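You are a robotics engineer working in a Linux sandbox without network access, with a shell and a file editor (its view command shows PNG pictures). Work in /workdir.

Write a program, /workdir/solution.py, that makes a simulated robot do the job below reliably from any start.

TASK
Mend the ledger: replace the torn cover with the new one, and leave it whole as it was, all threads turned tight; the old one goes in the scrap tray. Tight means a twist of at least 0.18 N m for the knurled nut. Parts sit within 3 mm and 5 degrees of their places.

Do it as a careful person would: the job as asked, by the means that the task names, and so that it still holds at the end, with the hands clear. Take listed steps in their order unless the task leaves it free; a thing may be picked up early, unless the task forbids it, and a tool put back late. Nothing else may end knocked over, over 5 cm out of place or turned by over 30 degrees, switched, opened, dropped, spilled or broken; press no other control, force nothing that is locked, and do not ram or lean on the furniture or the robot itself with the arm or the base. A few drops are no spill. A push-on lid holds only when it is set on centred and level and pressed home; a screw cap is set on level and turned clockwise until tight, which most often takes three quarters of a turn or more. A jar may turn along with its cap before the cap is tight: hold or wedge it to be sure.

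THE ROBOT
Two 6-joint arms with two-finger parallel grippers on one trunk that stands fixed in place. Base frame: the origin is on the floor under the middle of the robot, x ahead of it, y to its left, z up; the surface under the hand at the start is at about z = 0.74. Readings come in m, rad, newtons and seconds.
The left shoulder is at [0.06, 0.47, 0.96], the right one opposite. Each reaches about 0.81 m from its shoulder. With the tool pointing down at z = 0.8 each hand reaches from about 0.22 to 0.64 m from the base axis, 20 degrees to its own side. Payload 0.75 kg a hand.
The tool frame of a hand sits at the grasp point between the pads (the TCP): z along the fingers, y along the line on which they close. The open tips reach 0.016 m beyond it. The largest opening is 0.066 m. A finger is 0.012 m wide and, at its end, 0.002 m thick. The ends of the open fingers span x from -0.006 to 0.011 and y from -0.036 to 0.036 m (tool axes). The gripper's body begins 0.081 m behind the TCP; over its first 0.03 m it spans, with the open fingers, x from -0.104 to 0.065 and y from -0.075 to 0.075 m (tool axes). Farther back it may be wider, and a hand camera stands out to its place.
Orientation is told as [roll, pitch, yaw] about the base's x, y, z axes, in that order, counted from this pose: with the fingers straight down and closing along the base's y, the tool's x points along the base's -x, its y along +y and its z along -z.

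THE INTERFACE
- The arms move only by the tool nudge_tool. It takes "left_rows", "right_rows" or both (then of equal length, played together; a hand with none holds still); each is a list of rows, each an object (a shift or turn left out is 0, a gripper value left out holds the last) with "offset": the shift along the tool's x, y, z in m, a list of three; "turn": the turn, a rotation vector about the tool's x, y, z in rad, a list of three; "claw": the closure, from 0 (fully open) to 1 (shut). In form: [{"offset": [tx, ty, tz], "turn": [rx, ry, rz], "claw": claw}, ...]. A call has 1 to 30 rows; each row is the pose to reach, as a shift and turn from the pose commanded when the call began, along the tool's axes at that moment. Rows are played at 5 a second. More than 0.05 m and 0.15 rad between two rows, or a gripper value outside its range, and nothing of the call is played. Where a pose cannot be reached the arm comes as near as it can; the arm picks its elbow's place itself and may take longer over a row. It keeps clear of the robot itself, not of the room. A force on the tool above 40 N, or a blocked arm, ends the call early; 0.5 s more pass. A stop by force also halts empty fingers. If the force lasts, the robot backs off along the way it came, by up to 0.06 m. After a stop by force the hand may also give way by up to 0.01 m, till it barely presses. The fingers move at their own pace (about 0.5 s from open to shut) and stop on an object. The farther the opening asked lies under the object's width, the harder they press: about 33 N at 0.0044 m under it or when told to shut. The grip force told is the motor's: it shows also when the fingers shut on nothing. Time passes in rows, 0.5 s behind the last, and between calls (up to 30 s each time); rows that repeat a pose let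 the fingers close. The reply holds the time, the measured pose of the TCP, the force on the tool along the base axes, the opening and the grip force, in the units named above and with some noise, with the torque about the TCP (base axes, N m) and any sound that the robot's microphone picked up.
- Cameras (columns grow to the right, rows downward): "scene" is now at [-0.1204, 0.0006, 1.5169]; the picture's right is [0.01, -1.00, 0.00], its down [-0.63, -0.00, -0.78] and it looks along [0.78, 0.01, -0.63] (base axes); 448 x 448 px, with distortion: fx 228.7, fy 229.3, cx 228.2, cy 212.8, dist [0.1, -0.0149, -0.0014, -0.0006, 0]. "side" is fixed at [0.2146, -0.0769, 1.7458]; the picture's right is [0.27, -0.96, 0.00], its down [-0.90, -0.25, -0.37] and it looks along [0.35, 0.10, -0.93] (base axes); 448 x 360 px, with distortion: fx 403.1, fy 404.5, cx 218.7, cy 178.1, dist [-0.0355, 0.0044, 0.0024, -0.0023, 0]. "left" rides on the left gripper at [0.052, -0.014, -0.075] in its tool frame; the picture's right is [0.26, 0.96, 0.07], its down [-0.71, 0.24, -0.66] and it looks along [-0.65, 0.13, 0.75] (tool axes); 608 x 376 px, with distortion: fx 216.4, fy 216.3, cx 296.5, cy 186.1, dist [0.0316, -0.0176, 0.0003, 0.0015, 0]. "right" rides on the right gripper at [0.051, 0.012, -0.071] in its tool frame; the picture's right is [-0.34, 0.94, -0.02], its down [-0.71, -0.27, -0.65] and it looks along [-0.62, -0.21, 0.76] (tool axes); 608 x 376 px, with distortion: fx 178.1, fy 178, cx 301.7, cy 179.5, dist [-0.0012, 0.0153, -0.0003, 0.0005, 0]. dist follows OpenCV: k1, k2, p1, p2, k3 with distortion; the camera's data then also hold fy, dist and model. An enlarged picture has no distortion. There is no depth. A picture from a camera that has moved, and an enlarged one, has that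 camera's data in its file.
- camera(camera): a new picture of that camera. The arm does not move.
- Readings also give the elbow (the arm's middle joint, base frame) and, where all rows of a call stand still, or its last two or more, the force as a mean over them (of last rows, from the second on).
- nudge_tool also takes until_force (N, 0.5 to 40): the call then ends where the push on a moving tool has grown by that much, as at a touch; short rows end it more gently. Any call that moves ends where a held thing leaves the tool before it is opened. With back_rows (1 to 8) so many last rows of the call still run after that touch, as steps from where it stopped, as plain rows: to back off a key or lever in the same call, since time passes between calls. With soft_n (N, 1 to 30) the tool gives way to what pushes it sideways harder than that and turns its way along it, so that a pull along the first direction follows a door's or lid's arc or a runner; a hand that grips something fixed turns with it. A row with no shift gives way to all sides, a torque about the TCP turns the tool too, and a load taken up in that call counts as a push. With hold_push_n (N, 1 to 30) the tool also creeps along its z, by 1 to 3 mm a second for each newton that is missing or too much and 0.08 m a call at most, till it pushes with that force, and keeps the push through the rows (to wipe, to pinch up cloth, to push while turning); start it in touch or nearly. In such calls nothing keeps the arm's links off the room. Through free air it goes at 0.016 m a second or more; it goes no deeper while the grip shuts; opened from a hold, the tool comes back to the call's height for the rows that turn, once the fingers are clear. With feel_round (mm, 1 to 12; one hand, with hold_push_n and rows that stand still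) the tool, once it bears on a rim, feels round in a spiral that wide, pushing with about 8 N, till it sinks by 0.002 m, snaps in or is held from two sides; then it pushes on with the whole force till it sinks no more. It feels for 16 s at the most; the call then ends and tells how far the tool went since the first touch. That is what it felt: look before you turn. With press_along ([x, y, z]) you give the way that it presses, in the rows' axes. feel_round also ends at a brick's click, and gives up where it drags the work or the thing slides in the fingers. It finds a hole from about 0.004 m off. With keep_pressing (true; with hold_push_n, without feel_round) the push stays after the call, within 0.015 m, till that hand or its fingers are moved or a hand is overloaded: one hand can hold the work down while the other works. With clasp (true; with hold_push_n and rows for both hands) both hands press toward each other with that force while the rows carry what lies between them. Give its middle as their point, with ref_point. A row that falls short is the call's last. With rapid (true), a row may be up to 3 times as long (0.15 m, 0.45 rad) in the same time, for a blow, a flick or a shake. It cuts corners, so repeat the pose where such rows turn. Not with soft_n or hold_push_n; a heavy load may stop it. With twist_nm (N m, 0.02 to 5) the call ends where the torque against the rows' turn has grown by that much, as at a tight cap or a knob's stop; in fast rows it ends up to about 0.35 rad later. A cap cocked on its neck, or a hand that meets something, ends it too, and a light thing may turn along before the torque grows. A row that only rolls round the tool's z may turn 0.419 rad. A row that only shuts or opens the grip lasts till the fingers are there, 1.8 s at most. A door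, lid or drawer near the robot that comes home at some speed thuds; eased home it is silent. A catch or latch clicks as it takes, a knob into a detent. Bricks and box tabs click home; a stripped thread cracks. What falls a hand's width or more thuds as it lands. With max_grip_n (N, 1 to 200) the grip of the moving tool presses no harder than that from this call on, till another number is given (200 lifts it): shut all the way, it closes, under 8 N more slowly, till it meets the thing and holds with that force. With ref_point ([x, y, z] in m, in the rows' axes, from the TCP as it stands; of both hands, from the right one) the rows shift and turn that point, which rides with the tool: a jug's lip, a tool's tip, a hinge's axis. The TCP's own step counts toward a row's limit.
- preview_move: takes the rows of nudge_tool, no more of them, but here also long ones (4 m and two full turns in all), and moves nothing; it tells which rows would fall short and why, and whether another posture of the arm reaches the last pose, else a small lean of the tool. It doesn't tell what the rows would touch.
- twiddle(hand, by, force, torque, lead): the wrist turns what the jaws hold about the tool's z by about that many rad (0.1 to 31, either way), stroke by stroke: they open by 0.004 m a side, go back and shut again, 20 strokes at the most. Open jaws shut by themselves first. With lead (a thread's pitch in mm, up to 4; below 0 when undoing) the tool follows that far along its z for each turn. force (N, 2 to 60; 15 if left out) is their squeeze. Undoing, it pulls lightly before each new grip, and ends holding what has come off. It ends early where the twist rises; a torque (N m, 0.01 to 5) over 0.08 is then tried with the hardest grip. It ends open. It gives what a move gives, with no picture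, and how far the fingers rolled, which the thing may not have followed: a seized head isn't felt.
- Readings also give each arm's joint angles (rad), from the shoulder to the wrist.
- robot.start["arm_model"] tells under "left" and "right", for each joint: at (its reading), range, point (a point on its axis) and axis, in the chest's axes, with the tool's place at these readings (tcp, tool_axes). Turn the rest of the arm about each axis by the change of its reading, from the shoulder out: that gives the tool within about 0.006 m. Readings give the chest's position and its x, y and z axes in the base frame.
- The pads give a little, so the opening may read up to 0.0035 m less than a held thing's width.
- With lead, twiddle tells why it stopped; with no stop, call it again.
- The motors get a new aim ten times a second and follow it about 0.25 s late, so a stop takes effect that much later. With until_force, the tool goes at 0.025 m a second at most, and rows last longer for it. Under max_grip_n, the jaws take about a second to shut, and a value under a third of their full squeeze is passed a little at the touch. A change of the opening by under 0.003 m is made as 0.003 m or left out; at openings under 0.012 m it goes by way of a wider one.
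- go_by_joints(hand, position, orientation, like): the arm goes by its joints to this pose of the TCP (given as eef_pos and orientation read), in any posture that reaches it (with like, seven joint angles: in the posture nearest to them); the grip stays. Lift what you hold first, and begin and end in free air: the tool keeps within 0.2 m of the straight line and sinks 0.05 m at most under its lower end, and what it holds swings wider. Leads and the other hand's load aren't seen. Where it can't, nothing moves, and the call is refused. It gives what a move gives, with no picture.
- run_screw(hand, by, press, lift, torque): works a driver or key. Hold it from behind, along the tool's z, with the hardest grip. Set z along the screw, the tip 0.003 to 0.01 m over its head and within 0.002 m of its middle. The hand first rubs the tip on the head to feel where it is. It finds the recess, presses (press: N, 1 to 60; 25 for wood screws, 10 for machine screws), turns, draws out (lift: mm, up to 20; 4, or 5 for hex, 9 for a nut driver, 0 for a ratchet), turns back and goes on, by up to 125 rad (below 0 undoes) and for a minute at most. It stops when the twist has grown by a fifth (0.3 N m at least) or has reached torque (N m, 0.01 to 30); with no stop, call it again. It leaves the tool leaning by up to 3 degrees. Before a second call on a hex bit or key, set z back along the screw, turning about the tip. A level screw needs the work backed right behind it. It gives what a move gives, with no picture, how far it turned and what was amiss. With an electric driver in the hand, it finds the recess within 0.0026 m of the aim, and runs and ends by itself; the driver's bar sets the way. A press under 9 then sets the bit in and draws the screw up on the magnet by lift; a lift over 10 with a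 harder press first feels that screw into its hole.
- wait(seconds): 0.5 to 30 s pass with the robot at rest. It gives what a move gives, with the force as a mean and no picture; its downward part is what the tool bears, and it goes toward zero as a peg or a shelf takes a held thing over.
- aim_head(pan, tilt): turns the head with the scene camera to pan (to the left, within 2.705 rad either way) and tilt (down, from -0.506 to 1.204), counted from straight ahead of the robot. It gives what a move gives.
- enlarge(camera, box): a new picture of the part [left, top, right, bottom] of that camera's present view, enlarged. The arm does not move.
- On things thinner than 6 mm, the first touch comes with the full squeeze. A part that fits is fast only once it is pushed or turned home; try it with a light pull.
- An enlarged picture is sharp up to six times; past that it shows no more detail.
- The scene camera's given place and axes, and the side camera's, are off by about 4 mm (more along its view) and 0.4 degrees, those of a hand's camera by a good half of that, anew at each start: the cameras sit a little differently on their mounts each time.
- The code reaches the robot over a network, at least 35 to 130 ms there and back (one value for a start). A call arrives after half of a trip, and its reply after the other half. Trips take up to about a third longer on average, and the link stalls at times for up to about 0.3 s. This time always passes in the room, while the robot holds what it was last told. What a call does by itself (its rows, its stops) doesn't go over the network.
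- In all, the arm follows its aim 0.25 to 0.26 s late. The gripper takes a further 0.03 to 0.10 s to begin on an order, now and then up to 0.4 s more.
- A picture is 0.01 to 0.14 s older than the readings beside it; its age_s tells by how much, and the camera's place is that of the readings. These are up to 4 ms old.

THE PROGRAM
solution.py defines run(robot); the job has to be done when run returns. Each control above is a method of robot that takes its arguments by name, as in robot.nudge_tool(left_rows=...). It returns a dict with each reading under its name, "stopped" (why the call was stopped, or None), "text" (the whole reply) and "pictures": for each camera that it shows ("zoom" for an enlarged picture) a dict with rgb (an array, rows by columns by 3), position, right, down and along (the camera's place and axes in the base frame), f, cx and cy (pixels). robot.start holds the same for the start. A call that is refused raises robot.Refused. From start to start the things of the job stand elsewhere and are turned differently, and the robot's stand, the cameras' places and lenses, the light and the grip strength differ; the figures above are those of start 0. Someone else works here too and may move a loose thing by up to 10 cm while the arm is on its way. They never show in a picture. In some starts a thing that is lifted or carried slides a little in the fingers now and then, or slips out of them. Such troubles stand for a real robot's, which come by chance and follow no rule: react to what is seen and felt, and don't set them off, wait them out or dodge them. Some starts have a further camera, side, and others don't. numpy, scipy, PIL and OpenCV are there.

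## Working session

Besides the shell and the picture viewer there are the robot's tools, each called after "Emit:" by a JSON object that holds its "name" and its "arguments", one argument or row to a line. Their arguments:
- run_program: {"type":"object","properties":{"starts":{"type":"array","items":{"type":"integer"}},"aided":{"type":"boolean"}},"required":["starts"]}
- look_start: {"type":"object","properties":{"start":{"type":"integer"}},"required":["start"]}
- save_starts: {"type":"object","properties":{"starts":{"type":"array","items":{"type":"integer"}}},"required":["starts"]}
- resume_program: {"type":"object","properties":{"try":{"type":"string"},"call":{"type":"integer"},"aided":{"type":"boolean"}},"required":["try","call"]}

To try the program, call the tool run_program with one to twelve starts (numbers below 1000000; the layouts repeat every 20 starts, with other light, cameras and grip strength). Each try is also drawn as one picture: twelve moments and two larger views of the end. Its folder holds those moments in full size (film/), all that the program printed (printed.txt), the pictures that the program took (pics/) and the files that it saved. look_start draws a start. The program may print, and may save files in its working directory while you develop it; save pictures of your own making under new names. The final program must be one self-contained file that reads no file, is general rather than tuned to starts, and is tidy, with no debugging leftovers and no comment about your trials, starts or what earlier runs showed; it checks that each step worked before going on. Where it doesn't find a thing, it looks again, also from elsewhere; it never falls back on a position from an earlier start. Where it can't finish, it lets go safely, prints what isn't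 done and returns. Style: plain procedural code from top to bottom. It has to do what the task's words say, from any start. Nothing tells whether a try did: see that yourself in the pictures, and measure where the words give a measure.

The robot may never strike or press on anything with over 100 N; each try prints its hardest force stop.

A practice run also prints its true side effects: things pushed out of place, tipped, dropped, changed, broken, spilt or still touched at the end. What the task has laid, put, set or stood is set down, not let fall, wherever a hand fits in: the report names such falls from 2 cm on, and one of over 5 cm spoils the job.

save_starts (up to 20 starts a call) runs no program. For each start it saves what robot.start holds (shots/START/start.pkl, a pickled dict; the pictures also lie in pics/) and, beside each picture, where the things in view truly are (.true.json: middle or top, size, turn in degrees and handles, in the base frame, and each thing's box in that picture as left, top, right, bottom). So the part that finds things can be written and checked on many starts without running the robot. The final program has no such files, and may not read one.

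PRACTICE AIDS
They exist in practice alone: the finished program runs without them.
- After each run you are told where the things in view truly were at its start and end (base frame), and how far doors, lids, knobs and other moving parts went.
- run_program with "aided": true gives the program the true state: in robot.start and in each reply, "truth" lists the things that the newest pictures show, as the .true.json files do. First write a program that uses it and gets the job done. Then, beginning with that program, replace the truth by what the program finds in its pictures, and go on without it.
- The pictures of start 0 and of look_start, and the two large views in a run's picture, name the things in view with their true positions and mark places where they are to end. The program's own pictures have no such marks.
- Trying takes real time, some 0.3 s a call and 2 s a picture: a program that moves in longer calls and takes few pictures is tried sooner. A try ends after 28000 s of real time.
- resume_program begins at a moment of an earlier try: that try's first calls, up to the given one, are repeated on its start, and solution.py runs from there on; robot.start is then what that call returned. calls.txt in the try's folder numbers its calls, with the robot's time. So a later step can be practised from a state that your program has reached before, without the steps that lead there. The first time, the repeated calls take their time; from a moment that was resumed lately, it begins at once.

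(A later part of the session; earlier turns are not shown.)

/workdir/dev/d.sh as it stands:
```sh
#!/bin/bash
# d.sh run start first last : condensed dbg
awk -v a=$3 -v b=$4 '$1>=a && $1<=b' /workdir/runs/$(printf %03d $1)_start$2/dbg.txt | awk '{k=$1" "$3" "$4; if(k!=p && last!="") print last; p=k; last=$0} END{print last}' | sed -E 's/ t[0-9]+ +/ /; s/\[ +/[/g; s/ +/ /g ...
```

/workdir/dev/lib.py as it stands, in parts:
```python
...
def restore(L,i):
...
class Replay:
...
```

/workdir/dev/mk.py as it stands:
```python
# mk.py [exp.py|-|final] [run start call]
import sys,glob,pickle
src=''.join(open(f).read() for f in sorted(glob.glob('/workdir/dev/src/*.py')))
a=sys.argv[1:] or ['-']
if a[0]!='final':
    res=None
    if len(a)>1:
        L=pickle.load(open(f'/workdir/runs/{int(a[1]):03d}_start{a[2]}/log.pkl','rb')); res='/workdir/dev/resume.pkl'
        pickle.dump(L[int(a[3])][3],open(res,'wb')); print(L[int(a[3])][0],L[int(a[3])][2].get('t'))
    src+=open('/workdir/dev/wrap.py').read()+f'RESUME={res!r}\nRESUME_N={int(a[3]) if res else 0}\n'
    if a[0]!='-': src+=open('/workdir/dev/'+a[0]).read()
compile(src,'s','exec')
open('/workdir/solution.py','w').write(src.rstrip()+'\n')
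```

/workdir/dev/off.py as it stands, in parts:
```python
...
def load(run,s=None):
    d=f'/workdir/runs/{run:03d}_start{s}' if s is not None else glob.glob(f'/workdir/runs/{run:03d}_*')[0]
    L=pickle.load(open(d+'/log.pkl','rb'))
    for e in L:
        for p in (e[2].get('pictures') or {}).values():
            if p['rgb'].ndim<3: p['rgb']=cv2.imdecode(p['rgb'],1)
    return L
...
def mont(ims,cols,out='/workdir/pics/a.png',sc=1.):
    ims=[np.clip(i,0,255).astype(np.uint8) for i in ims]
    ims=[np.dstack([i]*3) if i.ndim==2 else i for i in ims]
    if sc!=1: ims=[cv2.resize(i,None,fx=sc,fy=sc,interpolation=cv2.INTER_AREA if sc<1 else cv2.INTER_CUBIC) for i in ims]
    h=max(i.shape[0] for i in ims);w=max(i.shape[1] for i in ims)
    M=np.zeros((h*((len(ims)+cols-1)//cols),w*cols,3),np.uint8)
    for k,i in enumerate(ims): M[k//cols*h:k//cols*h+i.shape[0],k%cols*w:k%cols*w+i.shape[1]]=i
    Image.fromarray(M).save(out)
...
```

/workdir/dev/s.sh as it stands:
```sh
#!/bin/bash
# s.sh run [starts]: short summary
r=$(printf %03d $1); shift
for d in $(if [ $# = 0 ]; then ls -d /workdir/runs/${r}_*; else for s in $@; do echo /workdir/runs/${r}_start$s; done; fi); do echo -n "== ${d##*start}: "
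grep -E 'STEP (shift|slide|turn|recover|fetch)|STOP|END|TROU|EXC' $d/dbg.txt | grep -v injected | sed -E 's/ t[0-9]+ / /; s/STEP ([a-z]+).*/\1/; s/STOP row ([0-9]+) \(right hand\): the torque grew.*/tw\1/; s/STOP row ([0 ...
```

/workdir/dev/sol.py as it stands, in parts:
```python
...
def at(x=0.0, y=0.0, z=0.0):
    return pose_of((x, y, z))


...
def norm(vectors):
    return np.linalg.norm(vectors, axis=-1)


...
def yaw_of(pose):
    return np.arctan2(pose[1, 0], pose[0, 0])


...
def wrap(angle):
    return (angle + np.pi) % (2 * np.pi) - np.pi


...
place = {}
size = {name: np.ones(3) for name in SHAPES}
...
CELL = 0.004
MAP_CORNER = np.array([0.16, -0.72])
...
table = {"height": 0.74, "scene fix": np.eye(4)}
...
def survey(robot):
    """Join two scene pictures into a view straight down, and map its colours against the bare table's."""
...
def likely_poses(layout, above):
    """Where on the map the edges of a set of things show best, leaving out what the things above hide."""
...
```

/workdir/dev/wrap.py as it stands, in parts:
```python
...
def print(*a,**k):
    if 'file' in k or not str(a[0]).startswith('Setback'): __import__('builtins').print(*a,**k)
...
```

View /workdir/pics/a.png

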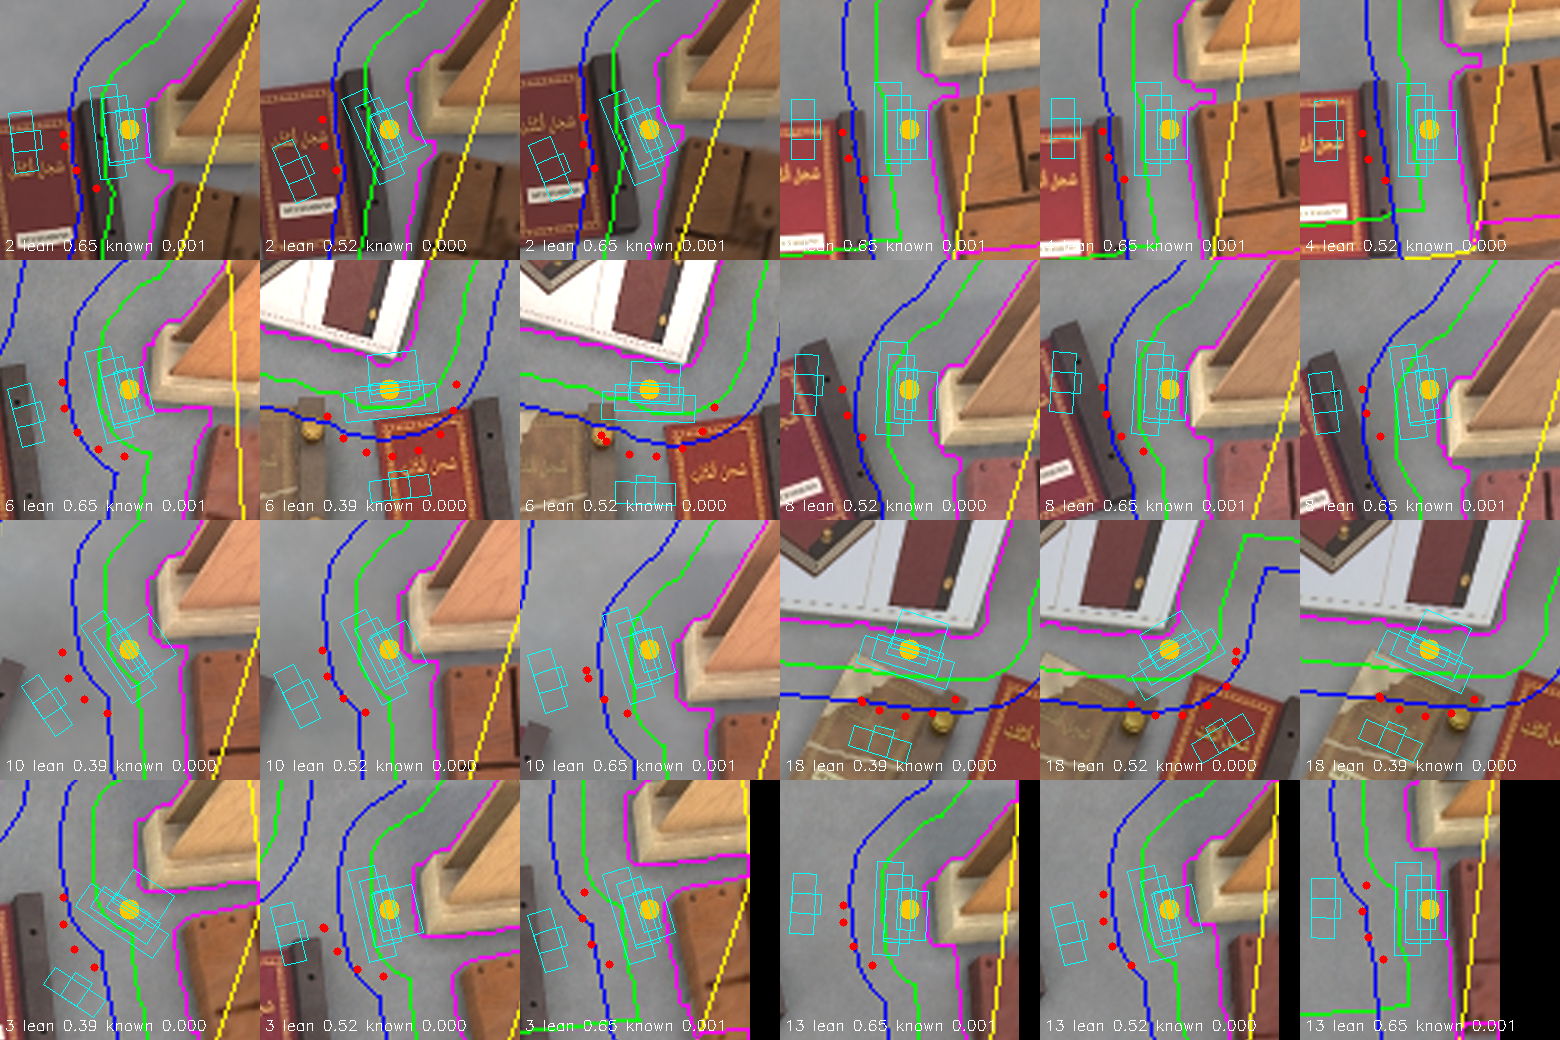

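```bash
cd /workdir/dev; cat x11.py; python mk.py exp_near.py
```

```text
_gl=glide; DONE=set()
def glide(robot,hand,*poses,**k):
    who=_sys._getframe(1).f_code.co_name; rng=np.random.default_rng(len(LOG))
    if who in('unscrew','set_nut_on') and (who,held['right'][0]) not in DONE:
        DONE.add((who,held['right'][0]))
        _gl(robot,hand,at(*rng.normal(0,.003,2),rng.uniform(.025,.05) if who=='unscrew' else -.015)@hand_pose(hand),pace=.008)
        set_opening(robot,hand,.04); dbg('RES dropped'); raise Trouble('injected')
    return _gl(robot,hand,*poses,**k)
```

Emit:
{"name": "run_program", "arguments": {
  "starts": [6,18,3],
  "aided": true
}}

```text
start 6: the program ran to its end; ended at 2104 s after 1552 calls; force stops 0; side effects: none; picture: runs/062_start6/film.png
truly, at the start (base frame, m): back board middle [0.437, -0.03, 0.778], turned -74.0 degrees; page section middle [0.438, -0.032, 0.758], turned -74.0 degrees; page section middle [0.438, -0.032, 0.767], turned -74.0 degrees; page section middle [0.438, -0.031, 0.776], turned -74.0 degrees; new cover middle [0.434, -0.175, 0.755], turned -75.0 degrees; knurled nut middle [0.395, -0.107, 0.807], turned -34.0 degrees; knurled nut middle [0.514, -0.073, 0.806], turned 74.0 degrees; torn cover middle [0.437, -0.03, 0.789], turned -74.0 degrees; scrap tray top [0.567, 0.321, 0.751], turned -100.0 degrees; scrap tray middle [0.567, 0.321, 0.764], turned -100.0 degrees
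truly, at the end (base frame, m): back board middle [0.44, -0.033, 0.776], turned -74.0 degrees; page section middle [0.441, -0.035, 0.756], turned -75.0 degrees; page section middle [0.44, -0.034, 0.765], turned -75.0 degrees; page section middle [0.441, -0.035, 0.774], turned -75.0 degrees; new cover middle [0.44, -0.033, 0.786], turned -74.0 degrees; knurled nut middle [0.398, -0.11, 0.802], turned -94.0 degrees; knurled nut middle [0.517, -0.077, 0.802], turned 6.0 degrees; torn cover middle [0.558, 0.319, 0.759], turned 81.0 degrees; scrap tray top [0.567, 0.321, 0.751], turned -100.0 degrees; guide card middle [0.445, 0.643, 0.804], turned -95.0 degrees; guide card middle [0.448, 0.682, 0.804], turned -95.0 degrees; partition middle [0.527, -0.61, 0.829], turned -95.0 degrees; grooved shelf middle [0.352, -0.702, 0.768], turned -102.0 degrees; guide card middle [0.451, 0.721, 0.804], turned -95.0 degrees; partition middle [0.572, -0.615, 0.829], turned -95.0 degrees; guide card middle [0.455, 0.759, 0.804], turned -95.0 degrees

start 18: the program ran to its end; ended at 2330 s after 1660 calls; force stops 0; side effects: none; picture: runs/062_start18/film.png
truly, at the start (base frame, m): back board middle [0.478, -0.204, 0.763], turned -116.0 degrees; page section middle [0.477, -0.206, 0.744], turned -116.0 degrees; page section middle [0.477, -0.205, 0.753], turned -116.0 degrees; page section middle [0.477, -0.205, 0.762], turned -116.0 degrees; new cover middle [0.51, -0.333, 0.74], turned -120.0 degrees; knurled nut middle [0.395, -0.233, 0.792], turned -116.0 degrees; knurled nut middle [0.507, -0.286, 0.793], turned 131.0 degrees; torn cover middle [0.478, -0.203, 0.774], turned -116.0 degrees; scrap tray top [0.465, 0.159, 0.736], turned -119.0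 degrees; scrap tray middle [0.465, 0.159, 0.749], turned -119.0 degrees; partition middle [0.474, -0.743, 0.815], turned -96.0 degrees
truly, at the end (base frame, m): back board middle [0.467, -0.216, 0.76], turned -126.0 degrees; page section middle [0.466, -0.218, 0.74], turned -126.0 degrees; page section middle [0.466, -0.218, 0.749], turned -126.0 degrees; page section middle [0.466, -0.218, 0.758], turned -126.0 degrees; new cover middle [0.467, -0.218, 0.771], turned -126.0 degrees; knurled nut middle [0.38, -0.231, 0.786], turned 156.0 degrees; knurled nut middle [0.48, -0.304, 0.786], turned -170.0 degrees; torn cover middle [0.462, 0.156, 0.744], turned 60.0 degrees; scrap tray top [0.465, 0.159, 0.736], turned -119.0 degrees; guide card middle [0.402, 0.512, 0.787], turned -96.0 degrees; guide card middle [0.406, 0.549, 0.787], turned -96.0 degrees; guide card middle [0.409, 0.586, 0.787], turned -96.0 degrees; guide card middle [0.413, 0.624, 0.787], turned -96.0 degrees; guide card middle [0.417, 0.661, 0.787], turned -96.0 degrees; guide stand middle [0.413, 0.625, 0.745], turned -96.0 degrees; guide card middle [0.42, 0.698, 0.787], turned -96.0 degrees

start 3: the program ran to its end; ended at 2669 s after 2143 calls; force stops 0; side effects: none; picture: runs/062_start3/film.png
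truly, at the start (base frame, m): back board middle [0.493, -0.123, 0.775], turned -76.0 degrees; page section middle [0.494, -0.125, 0.754], turned -76.0 degrees; page section middle [0.494, -0.125, 0.763], turned -76.0 degrees; new cover middle [0.497, -0.22, 0.749], turned -69.0 degrees; knurled nut middle [0.446, -0.203, 0.802], turned -76.0 degrees; knurled nut middle [0.573, -0.172, 0.802], turned -76.0 degrees; torn cover middle [0.493, -0.123, 0.786], turned -76.0 degrees; scrap tray top [0.462, 0.215, 0.745], turned -71.0 degrees; scrap tray middle [0.462, 0.215, 0.758], turned -71.0 degrees
truly, at the end (base frame, m): back board middle [0.497, -0.124, 0.771], turned -76.0 degrees; page section middle [0.497, -0.126, 0.75], turned -76.0 degrees; page section middle [0.497, -0.126, 0.759], turned -76.0 degrees; page section middle [0.497, -0.126, 0.769], turned -77.0 degrees; new cover middle [0.496, -0.124, 0.782], turned -77.0 degrees; knurled nut middle [0.448, -0.204, 0.798], turned 133.0 degrees; knurled nut middle [0.576, -0.173, 0.798], turned 77.0 degrees; torn cover middle [0.479, 0.148, 0.777], turned 18.0 degrees; scrap tray top [0.463, 0.214, 0.745], turned -71.0 degrees; guide card middle [0.332, 0.578, 0.794], turned -84.0 degrees; guide card middle [0.328, 0.613, 0.794], turned -84.0 degrees; guide card middle [0.324, 0.649, 0.794], turned -84.0 degrees; guide card middle [0.32, 0.685, 0.794], turned -84.0 degrees; guide card middle [0.316, 0.72, 0.794], turned -84.0 degrees; guide stand middle [0.32, 0.686, 0.754], turned -84.0 degrees; guide card middle [0.312, 0.756, 0.794], turned -84.0 degrees
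```

```bash
cd /workdir/dev; ./s.sh 62; grep -hE 'STAGE ' ../runs/062_*/dbg.txt | cut -c1-80
```

```text
== 18: 95 slide|741 recover|755 turn|783 recover|839 recover|853 turn|876 recover|937 recover|952 turn|982 recover|1044 recover|1095 recover|1147 recover|1168 T:attempt>reach_nut>see_brass|1180 recover|1194 turn|1219 recover|1267 recover|1281 turn|1305 recover|1655 END real 2315 cpu 185|
== 3: 83 TROUBLE the left hand's pictures don't agree with each other see_through>attempt>ready_left|128 TROUBLE the left hand's pictures don't agree with each other see_through>attempt>ready_left|173 TROUBLE the left hand's pictures don't agree with each other see_through>attempt>ready_left|218 TROUBLE the left hand's pictures don't agree with each other see_through>attempt>ready_left|263 TROUBLE the left hand's pictures don't agree with each other see_through>attempt>ready_left|308 TROUBLE the left hand's pictures don't agree with each other see_through>attempt>ready_left|353 TROUBLE the left hand's pictures don't agree with each other see_through>attempt>ready_left|398 TROUBLE the left hand's pictures don't agree with each other see_through>attempt>ready_left|443 TROUBLE the left hand's pictures don't agree with each other see_through>attempt>ready_left|488 TROUBLE the left hand's pictures don't agree with each other see_through>attempt>ready_left|533 TROUBLE the left hand's pictures don't agree with each other see_through>attempt>ready_left|578 TROUBLE the left hand's pictures don't agree with each other see_through>attempt>ready_left|623 TROUBLE the left hand's pictures don't agree with each other see_through>attempt>ready_left|680 slide|690 lost16|690 T:slide_new_cover>glide>note_command|707 slide|966 T:scrap_torn_cover>lay_in_tray>move_over|1053 T:set_nut_on>reach_nut>see_brass|1068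 recover|1335 recover|1348 turn|1358 lost8|1358 T:turn_nut_up>glide>note_command|1373 recover|1387 turn|1397 lost17|1397 T:turn_nut_up>glide>note_command|1411 recover|1424 turn|1450 recover|1465 turn|1494 recover|1559 recover|1573 turn|1599 recover|1660 recover|1674 turn|1700 recover|1764 recover|1779 turn|1805 recover|2108 shift|2143 END real 2540 cpu 353|
== 6: 90 slide|113 shift|427 lost6|427 T:move_over>glide>note_command|438 recover|685 recover|700 turn|723 recover|765 lost11|765 T:attempt>glide>note_command|776 recover|827 recover|882 recover|933 recover|982 recover|996 turn|1020 recover|1078 recover|1092 turn|1118 recover|1174 recover|1188 turn|1211 recover|1501 shift|1510 lost6|1510 T:shift_ledger>glide>note_command|1521 shift|1549 END real 1987 cpu 158|
710 t987 STAGE [ 0.644  -0.308   0.7362] 0.028
805 t1129 STAGE [ 0.656  -0.372   0.7362] 0.028
900 t1264 STAGE [ 0.62   -0.3     0.7362] 0.052
1005 t1413 STAGE [ 0.568  -0.668   0.7362] 0.028
1059 t1488 STAGE [ 0.636  -0.244   0.7362] 0.040000003
1110 t1564 STAGE [ 0.648  -0.264   0.7362] 0.028
1162 t1641 STAGE [ 0.648  -0.296   0.7362] 0.024787601
1234 t1742 STAGE [ 0.632  -0.332   0.7362] 0.040000003
1298 t1537 STAGE [ 0.68   -0.52    0.7359] 0.028
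1521 t1839 STAGE [ 0.616  -0.576   0.7359] 0.024
1626 t1980 STAGE [ 0.62   -0.52    0.7359] 0.042387597
1726 t2115 STAGE [ 0.668  -0.52    0.7359] 0.028
653 t896 STAGE [ 0.62   -0.164   0.7395] 0.024787601
747 t1024 STAGE [ 0.648  -0.508   0.7395] 0.053587597
790 t1078 STAGE [ 0.588  -0.208   0.7395] 0.0487876
842 t1152 STAGE [ 0.576  -0.508   0.7395] 0.0343628
897 t1227 STAGE [ 0.612  -0.232   0.7395] 0.024
948 t1299 STAGE [ 0.632  -0.304   0.7395] 0.050362796
1043 t1431 STAGE [ 0.644  -0.3     0.7395] 0.0431504
1142 t1561 STAGE [ 0.604  -0.264   0.7395] 0.0383628
```

```bash
cd /workdir/dev; awk '$1<=85' ../runs/062_start3/dbg.txt | grep -E 'tray|cal' | cut -c1-170 | sed -E 's/ +/ /g'; awk '$1>=624 && $1<=680' ../runs/062_start3/dbg.txt | grep -E 'cal' ; ./d.sh 62 3 624 680 | grep tray;  ./d.sh 62 3 955 1010; ls ../runs/062_start3/fits | grep tray | head -3 ; ls ../runs/062_start3/fits | grep -E '^06[23]|^09[6-9]'
```

```text
41 t41 cal right [0.81 0.87 0.92 0.74 0.83 0.79 0.79 0.81 0.92 0.95 0.92] [0.14 0.18 0.24 0.16 0.12 0.16 0.14 0.15 0.15 0.11 0.13] 
41 t41 cal right [0.82 0.9 0.91 0.75 0.86 0.79 0.78 0.81 0.92 0.95 0.92] [0.14 0.18 0.22 0.18 0.11 0.16 0.14 0.14 0.15 0.11 0.13] 
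48 t48 fit tray 0.47 184 d [-0.5 -5.6 0. ] [ 0. 0. -0.1] -> [ 834.1 -134.2 735.9] -74.0 0.0
48 t48 fit tray 0.47 184 d [0.5 5.6 0. ] [ 0. 0. -0.1] -> [ 834.1 -134.2 735.9] 106.0 0.0
48 t48 fit tray 0.44 188 d [ 9.5 -5.7 0. ] [ 0. 0. -0.2] -> [ 836.7 -143.5 735.9] -74.1 0.0
48 t48 fit tray 0.44 188 d [-9.5 5.7 0. ] [ 0. 0. -0.2] -> [ 836.7 -143.5 735.9] 105.9 0.0
48 t48 fit tray 0.48 184 d [0.9 0. 0. ] [ 0. 0. -0.1] -> [ 833.9 -133.4 735.9] 105.9 0.0
48 t48 fit tray 0.45 181 d [-2. -0. 0.] [0. 0. 0.] -> [ 834.4 -135.2 735.9] 105.9 0.0
48 t48 fit tray 0.47 181 d [-2.1 0. 0. ] [0. 0. 0.] -> [ 834.4 -135.3 735.9] 105.9 0.0
48 t48 fit tray 0.48 183 d [-0.4 0. 0. ] [0. 0. 0.] -> [ 834. -133.8 735.9] 106.0 0.0
49 t48 fit tray 0.53 188 d [ 2. -4.4 0. ] [ 0. 0. -0.1] -> [790.6 18.2 735.9] 105.9 0.0
49 t48 fit tray 0.53 188 d [-2. 4.4 0. ] [ 0. 0. -0.1] -> [790.6 18.2 735.9] -74.1 0.0
49 t48 fit tray 0.52 190 d [ 1.2 -4.4 0. ] [ 0. 0. -0.1] -> [790.9 17.4 735.9] 105.9 0.0
49 t48 fit tray 0.52 190 d [-1.2 4.4 0. ] [ 0. 0. -0.1] -> [790.9 17.4 735.9] -74.1 0.0
49 t48 fit tray 0.53 188 d [ 0.3 -0. 0. ] [0. 0. 0.] -> [790.6 18.5 735.9] 106.0 0.0
49 t48 fit tray 0.53 190 d [-1.2 -0. 0. ] [ 0. 0. -0.] -> [790.9 17.3 735.9] 105.9 0.0
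49 t48 fit tray 0.54 191 d [-3.1 0. 0. ] [0. 0. 0.] -> [791.8 14.3 735.9] 105.9 0.0
49 t48 fit tray 0.54 191 d [-0.2 -0. 0. ] [ 0. 0. -0.] -> [791.9 14.1 735.9] 105.9 0.0
50 t48 fit tray 0.45 182 d [0.1 5.4 0. ] [ 0. 0. -0.1] -> [ 833.5 -132.2 735.9] 105.9 0.0
50 t48 fit tray 0.45 182 d [-0.1 -5.4 0. ] [ 0. 0. -0.1] -> [ 833.5 -132.2 735.9] -74.1 0.0
50 t48 fit tray 0.46 133 d [ -0.2 -15. 0. ] [ 0. 0. -0.1] -> [ 853.8 -126.5 735.9] 105.9 0.0
50 t48 fit tray 0.46 133 d [ 0.2 15. 0. ] [ 0. 0. -0.1] -> [ 853.8 -126.5 735.9] -74.1 0.0
50 t48 fit tray 0.45 183 d [-3.7 0. 0. ] [0. 0. 0.] -> [ 834.4 -135.4 735.9] 105.9 0.0
50 t48 fit tray 0.45 183 d [-3.5 0. 0. ] [0. 0. 0.] -> [ 834.4 -135.2 735.9] 106.0 0.0
50 t48 fit tray 0.46 183 d [-0.2 -0. 0. ] [ 0. 0. -0.] -> [ 834.4 -135.4 735.9] 106.0 0.0
50 t48 fit tray 0.46 183 d [-0. -0. 0.] [ 0. 0. -0.] -> [ 834.4 -135.4 735.9] 106.0 0.0
83 t83 cal left [0.54 0.42 0.54 0.53 0.76 0.5 0.47] [0.39 0.95 0.81 0.37 0.26 0.37 1.25] 
668 t660 cal left [0.68 0.77 0.62 0.7  0.68 0.55 0.75 0.68 0.54] [0.23 0.19 0.37 0.27 0.21 0.2  0.18 0.23 0.31] 
668 t660 cal left [0.72 0.79 0.51 0.58 0.58 0.75 0.64 0.79 0.63 0.59] [0.17 0.2  0.3  0.22 0.16 0.17 0.23 0.19 0.23 0.12] 
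632 fit tray 0.68 205 d [-0.5 0. 0. ] [0. 0. 0.] -> [795.5 3.3 735.3] 106.0 0.0
633 fit tray 0.63 165 d [-0.1 -0. 0. ] [0. 0. 0.] -> [487.8 152.2 735.9] 109.0 0.0
634 fit tray 0.42 205 d [-0.1 -1.4 0. ] [0. 0. 0.] -> [815.5 8.5 735.9] 106.0 0.0
635 fit tray 0.64 205 d [-0. 0.1 0. ] [0. 0. 0.] -> [796.8 -3.5 735.9] 106.0 0.0
676 fit tray 0.64 165 d [-0. -0. 0.] [0. 0. 0.] -> [490.5 152.8 733.1] 109.2 0.0
677 fit tray 0.57 204 d [-0. 0. 0.] [0. 0. 0.] -> [793. -4.6 735.9] 105.9 0.0
678 fit tray 0.66 201 d [-0. -0. 0.] [0. 0. 0.] -> [796.6 -2.6 735.9] 106.0 0.0
679 fit tray 0.27 100 d [0.4 -0.1 0. ] [0. 0. -0.1] -> [541.7 -145. 735.9] 15.9 0.0
958 fit torn 1.00 99 d [-0.6 0.3 0.7] [-0.2 -0.1 -0.2] -> [476.2 -2.7 822.3] 90.7 0.5
966 fit torn 0.88 99 d [0.3 -0.1 -1. ] [-0.5 -0.5 0.3] -> [476.8 -1.2 820. ] 90.9 0.9
966 TROUBLE the work lies beyond the left hand's reach see_through>attempt>scrap_torn_cover>lay_in_tray>move_over
968 STEP scrap_torn_cover
974 fit tray 0.59 205 d [-0. 0. 0.] [0. 0. -0.] -> [798.8 -10.5 735.9] 105.9 0.0
975 fit tray 0.73 130 d [0.1 -0.1 0. ] [0. 0. 0.] -> [487.1 155.2 735.9] 109.3 0.0
977 fit torn 0.91 99 d [-0.1 -0. 0.1] [0.3 0.3 -0.2] -> [477. -0.4 819.4] 90.5 0.8
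980 fit tray 0.53 99 d [0.6 1.9 -0.1] [0. -0. -0.5] -> [485.1 155. 735.8] 108.7 0.0
982 fit torn 0.97 99 d [-0.2 0.4 0.6] [0.2 0.2 -0.3] -> [434.1 170.3 816.4] 108.6 0.3
987 STEP scrap_torn_cover
995 fit tray 0.55 184 d [-0.1 0. 0. ] [0. 0. -0.] -> [489.2 152. 735.8] 109.3 0.0
996 fit tray 0.44 206 d [0. -0.1 0. ] [0. 0. -0.] -> [807.8 -14.4 735.9] 106.0 0.0
997 fit tray 0.44 204 d [-0. 0. 0.] [0. 0. -0.] -> [809.3 -19.1 735.9] 106.0 0.0
998 fit tray 0.25 207 d [0.2 -0. 0. ] [0. 0. 0.] -> [849.8 -203.6 735.9] 105.9 0.0
999 fit torn 0.79 190 d [0. 0. 0.] [0. -0. 0.] -> [548.9 174.2 768.3] 108.0 11.5
999 STEP fit_new_cover
1006 fit new 0.84 218 d [0. -0. -0.] [0. -0. 0.] -> [528.4 -424.6 731.9] 11.9 0.5
1007 fit ledger+ 0.93 125 d [-0. 0. 0.] [0. 0. 0.] -> [485.1 -211. 736.5] 1.1 0.1
0048_tray.jpg
0049_tray.jpg
0050_tray.jpg
0632_tray.jpg
0633_tray.jpg
0634_tray.jpg
0635_tray.jpg
0966_torn.jpg
0974_tray.jpg
0975_tray.jpg
0977_torn.jpg
0980_tray.jpg
0982_torn.jpg
0995_tray.jpg
0996_tray.jpg
0997_tray.jpg
0998_tray.jpg
0999_torn.jpg
```

```bash
cd /workdir/dev; cat > t37.py <<'E'
from lib import *
L=load(62,3)
i=[i for i,e in enumerate(L) if e[0]=='camera' and 'ready_left>overview' in e[2].get('who','')][0]
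restore(L,i-1); survey(Replay(L,i))
im=np.clip(np.exp(table['map'])*140,0,255).astype(np.uint8); im2=im.copy()
cv2.drawContours(im2,cv2.findContours(table['top'],cv2.RETR_LIST,1)[0],-1,(255,255,0),1); im2[table['bare']>0,1]=200
F=lambda n:np.array(Image.open(f'/workdir/runs/062_start3/fits/{n}.jpg'))
mont([np.vstack([im[::-1,::-1],im2[::-1,::-1]]),list(L[i+2][2]['pictures'].values())[0]['rgb'],F('0049_tray'),F('0633_tray'),F('0999_torn'),F('0980_tray')],3)
print([(p[:2,3].round(3).tolist(),round(np.degrees(yaw_of(p)))) for p in likely_poses({'tray':at()},book+['new'])])
E
python t37.py; sed -n 60,256p src/c_vision.py | grep -A14 -E '^def (likeness|edge_strength|match_edges)'
```

```text
[([0.82, -0.056], -80), ([0.82, -0.056], 100), ([0.832, -0.1], -80), ([0.832, -0.1], 100), ([0.84, -0.024], -170), ([0.84, -0.024], 10), ([0.824, 0.052], -170), ([0.824, 0.052], 10), ([0.868, -0.132], -170), ([0.868, -0.132], 10), ([0.808, 0.016], -75), ([0.808, 0.016], 105), ([0.828, 0.024], -175), ([0.828, 0.024], 5), ([0.872, -0.104], -85), ([0.872, -0.104], 95), ([0.844, -0.068], -165), ([0.844, -0.068], 15), ([0.852, -0.136], -70), ([0.852, -0.136], 110)]
def likeness(change, wanted):
    return 2 * (change * wanted).sum(-1) / (norm(change) ** 2 + norm(wanted) ** 2 + 0.02)


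def fit_colours(view, edges, ways):
    """The coarse stage: bring the right colours to the two sides of each edge."""
    edges = {key: value[::1 + len(value) // 130] for key, value in edges.items()}
    pixel = np.median(edges["pixel"])

    def score(trials, scatter):
        reach = max(min(0.7 * scatter, 0.008 / pixel), 2)
        motions = np.tensordot(trials, ways, 1)
        motions = np.eye(4) + motions + motions @ motions / 2
        spots = pixels(view, edges["point"] @ motions[:, :3, :3].transpose(0, 2, 1) + motions[:, None, :3, 3])
        outside, inside = spots + reach * edges["normal"], spots - reach * edges["normal"]
--
def edge_strength(view, edges, span):
    """How sharply the colour changes the expected way, by half pixels across each edge.

    From close by, with its glare and blur, a change of hue or a softer edge will do.
    """
    offsets = np.arange(-span - 0.75, span + 0.8, 0.5)
    normal = edges["normal"][:, None]
    lines = pixels(view, edges["point"])[:, None] + normal * offsets[:, None]
    profile = np.exp([sample(view["tone"], lines + k * normal[..., ::-1] * (1, -1)) for k in range(-2, 3)]).mean(0)
    profile /= cv2.blur(profile, (17, 1))
    slope, changes = profile[:, 3:] - profile[:, :-3], [edges["change"][:, None]]
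    if view.get("close"):
        slope = 1.7 * cv2.GaussianBlur(slope, (7, 1), 1.4)
        changes.append(changes[0] - changes[0].mean(-1, keepdims=True))
    return np.max([(slope * unit(wanted)).sum(-1) / (0.02 + 0.1 * norm(wanted)) for wanted in changes], 0)
--
def match_edges(view, edges, span):
    """For each edge point, how many pixels off the picture's edge lies, and whether there is one."""
    strength = edge_strength(view, edges, span + 0.5)
    offsets = np.arange(-span, span + 0.1, 0.5)
    before, peak, after = strength[:, :-2], strength[:, 1:-1], strength[:, 2:]
    merit = peak * (peak > 1) * (peak >= before) * (peak > after) * np.exp(-(offsets / span) ** 2)
    pick = np.arange(len(peak)), merit.argmax(1)
    bend = np.minimum(before[pick] + after[pick] - 2 * peak[pick], -1e-6)
    found = merit[pick] > 0
    return np.where(found, offsets[pick[1]] + 0.25 * (before[pick] - after[pick]) / bend, span), found


def edge_noise(edges):
    return np.hypot(0.45, 0.00015 / edges["pixel"])
```

View /workdir/pics/a.png

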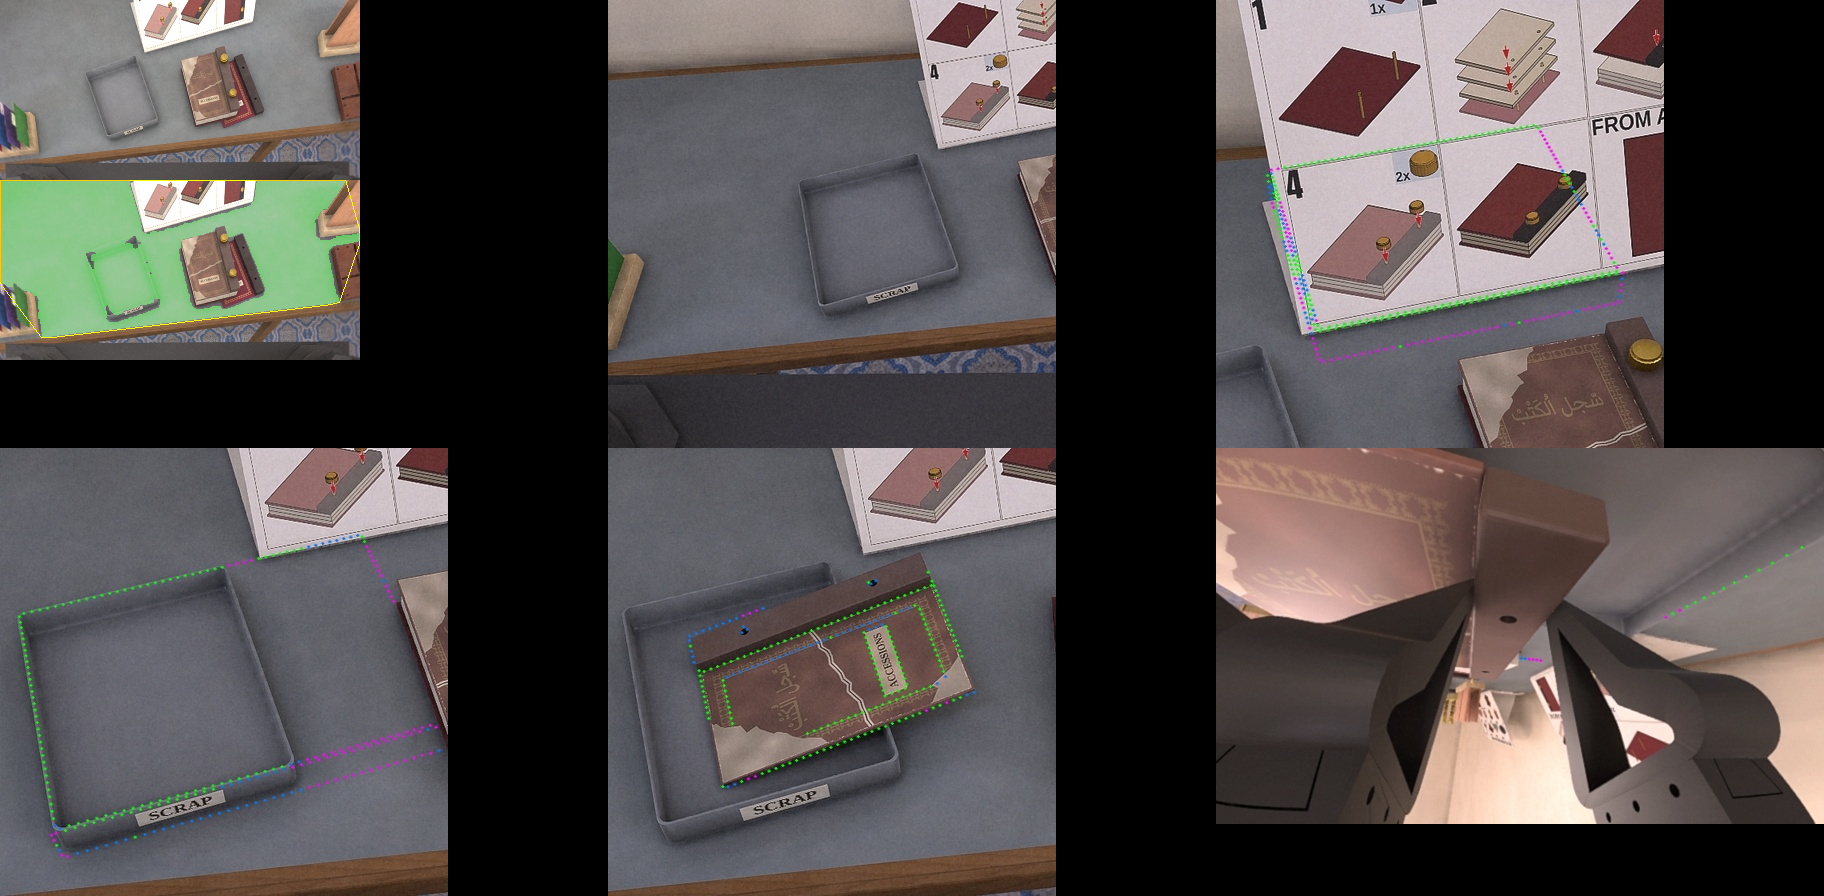

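```bash
cd /workdir/dev; cat > t38.py <<'E'
# cache the ready_left overview of every logged aided start
from lib import *
import re,os
os.makedirs('/tmp/ov',exist_ok=True)
for d in sorted(glob.glob('/workdir/runs/0[3456]*_start*/log.pkl'),reverse=True):
    r,s=map(int,re.findall(r'(\d+)_start(\d+)',d)[0])
    if os.path.exists(f'/tmp/ov/{s}.pkl'): continue
    try:
        L=pickle.load(open(d,'rb'))[:70]
        for e in L:
            for p in (e[2].get('pictures') or {}).values(): p['rgb']=cv2.imdecode(p['rgb'],1)
        i=[i for i,e in enumerate(L) if e[0]=='camera' and 'ready_left>overview' in e[2].get('who','')][0]
        restore(L,i-1); survey(Replay(L,i))
        t=[t for t in L[i][2]['truth'] if t['name']=='scrap tray' and 'top' in t][0]
        pickle.dump((dict(table),dict(place),dict(size),t),open(f'/tmp/ov/{s}.pkl','wb'))
    except Exception as e: pass
print(len(os.listdir('/tmp/ov')))
E
python t38.py; cat > t39.py <<'E'
from lib import *
import os
out=[];B=[]
for f in sorted(os.listdir('/tmp/ov'),key=lambda f:int(f[:-4])):
    T,P,S,t=pickle.load(open('/tmp/ov/'+f,'rb')); table.update(T); place.clear(); place.update(P); size.update(S)
    poses=likely_poses({'tray':at()},book+['new'])
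    ok=[k for k,p in enumerate(poses) if norm(p[:2,3]-t['top'][:2])<.025 and abs(wrap(2*(yaw_of(p)-np.radians(t['yaw']+90))))<.25]
    c=((np.array(t['top'][:2])-MAP_CORNER)/CELL).astype(int); B.append(cv2.blur(table['map'],(35,35))[tuple(c)])
    out.append(f"{f[:-4]}:{ok[0] if ok else None}/{len(poses)}")
print(*out); B=np.array(B); print(B.min(0),B.max(0))
E
time python t39.py
```

```text
87
0:None/20 1:None/20 2:0/20 3:None/20 4:0/20 5:0/20 6:0/20 7:None/20 8:0/20 9:0/20 10:0/20 11:0/20 12:0/20 13:0/20 14:0/20 15:0/20 16:0/20 17:0/20 18:0/20 19:0/20 26:0/20 29:0/20 30:0/20 33:0/20 36:0/20 41:0/20 42:0/20 44:0/20 45:0/20 46:0/20 47:0/20 48:None/20 49:0/20 50:0/20 51:0/20 52:0/20 53:0/20 54:0/20 55:0/20 56:0/20 57:0/20 58:0/20 59:0/20 60:0/20 61:0/20 62:0/20 63:8/20 64:0/20 65:0/20 66:0/20 67:0/20 68:0/20 69:0/20 70:0/20 71:0/20 72:0/20 73:0/20 74:0/20 75:0/20 76:0/20 77:0/20 78:0/20 79:None/20 80:0/20 81:0/20 82:0/20 83:None/20 84:0/20 85:0/20 86:0/20 87:0/20 88:None/20 89:0/20 200:0/20 201:0/20 209:0/20 210:None/20 211:0/20 212:0/20 213:0/20 214:0/20 215:0/20 216:0/20 217:0/20 218:0/20 219:0/20 324:0/20
[-0.2285 -0.2398 -0.226 ] [0.2638 0.2572 0.2721]
real	0m28.007s
user	0m27.954s
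sys	0m0.148s
```

```bash
cd /workdir/dev; cat > t40.py <<'E'
from lib import *
ims=[]
for s in (0,1,3,7,48,63,79,83,88,210,10,4):
    T,P,S,t=pickle.load(open(f'/tmp/ov/{s}.pkl','rb')); table.update(T); place.clear(); place.update(P); size.update(S)
    poses=likely_poses({'tray':at()},book+['new'])
    c=((np.array(t['top'][:2])-MAP_CORNER)/CELL).astype(int)+60
    im=np.pad(np.clip(140*np.exp(1.5*table['map']),0,255),((60,60),(60,60),(0,0)))[c[0]-50:c[0]+60,c[1]-55:c[1]+55]
    ims.append(cv2.resize(im[::-1,::-1],None,fx=2.5,fy=2.5,interpolation=cv2.INTER_CUBIC))
    print(s,t['top'][:2],t['yaw']+90,t['size'][:2],[(*p[:2,3].round(3).tolist(),round(np.degrees(yaw_of(p)))) for p in poses[:6:2]])
mont(ims,6)
E
python t40.py
```

```text
0 [0.544, 0.266] -5.0 [0.211, 0.292] [(0.52, 0.28, -5), (0.452, 0.284, -5), (0.868, 0.036, -90)]
1 [0.491, 0.244] -12.0 [0.23, 0.289] [(0.476, 0.268, -15), (0.82, 0.008, -95), (0.832, 0.104, -100)]
3 [0.462, 0.215] 19.0 [0.201, 0.255] [(0.82, -0.056, -80), (0.832, -0.1, -80), (0.84, -0.024, -170)]
7 [0.489, 0.216] 1.0 [0.211, 0.282] [(0.456, 0.224, 180), (0.376, 0.224, 180), (0.36, 0.468, -90)]
48 [0.417, 0.276] 13.0 [0.206, 0.265] [(0.388, 0.288, -170), (0.4, 0.28, -155), (0.348, -0.068, -175)]
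63 [0.462, 0.215] 19.0 [0.201, 0.255] [(0.836, -0.148, -80), (0.84, -0.048, -170), (0.816, -0.068, -80)]
79 [0.481, 0.324] 6.0 [0.228, 0.268] [(0.464, 0.348, -175), (0.812, 0.04, -5), (0.824, 0.14, -5)]
83 [0.462, 0.215] 19.0 [0.201, 0.255] [(0.808, 0.04, -170), (0.824, -0.036, -170), (0.82, -0.14, -80)]
88 [0.417, 0.276] 13.0 [0.206, 0.265] [(0.392, 0.28, -170), (0.4, 0.276, -155), (0.788, 0.132, -90)]
210 [0.547, 0.135] 262.0 [0.207, 0.263] [(0.52, 0.136, -100), (0.796, 0.12, -85), (0.832, -0.024, -85)]
10 [0.547, 0.135] 262.0 [0.207, 0.263] [(0.54, 0.124, -100), (0.848, -0.04, -85), (0.844, 0.004, -85)]
4 [0.434, 0.426] 28.0 [0.212, 0.272] [(0.436, 0.436, -150), (0.828, 0.252, -85), (0.404, -0.08, -170)]
```

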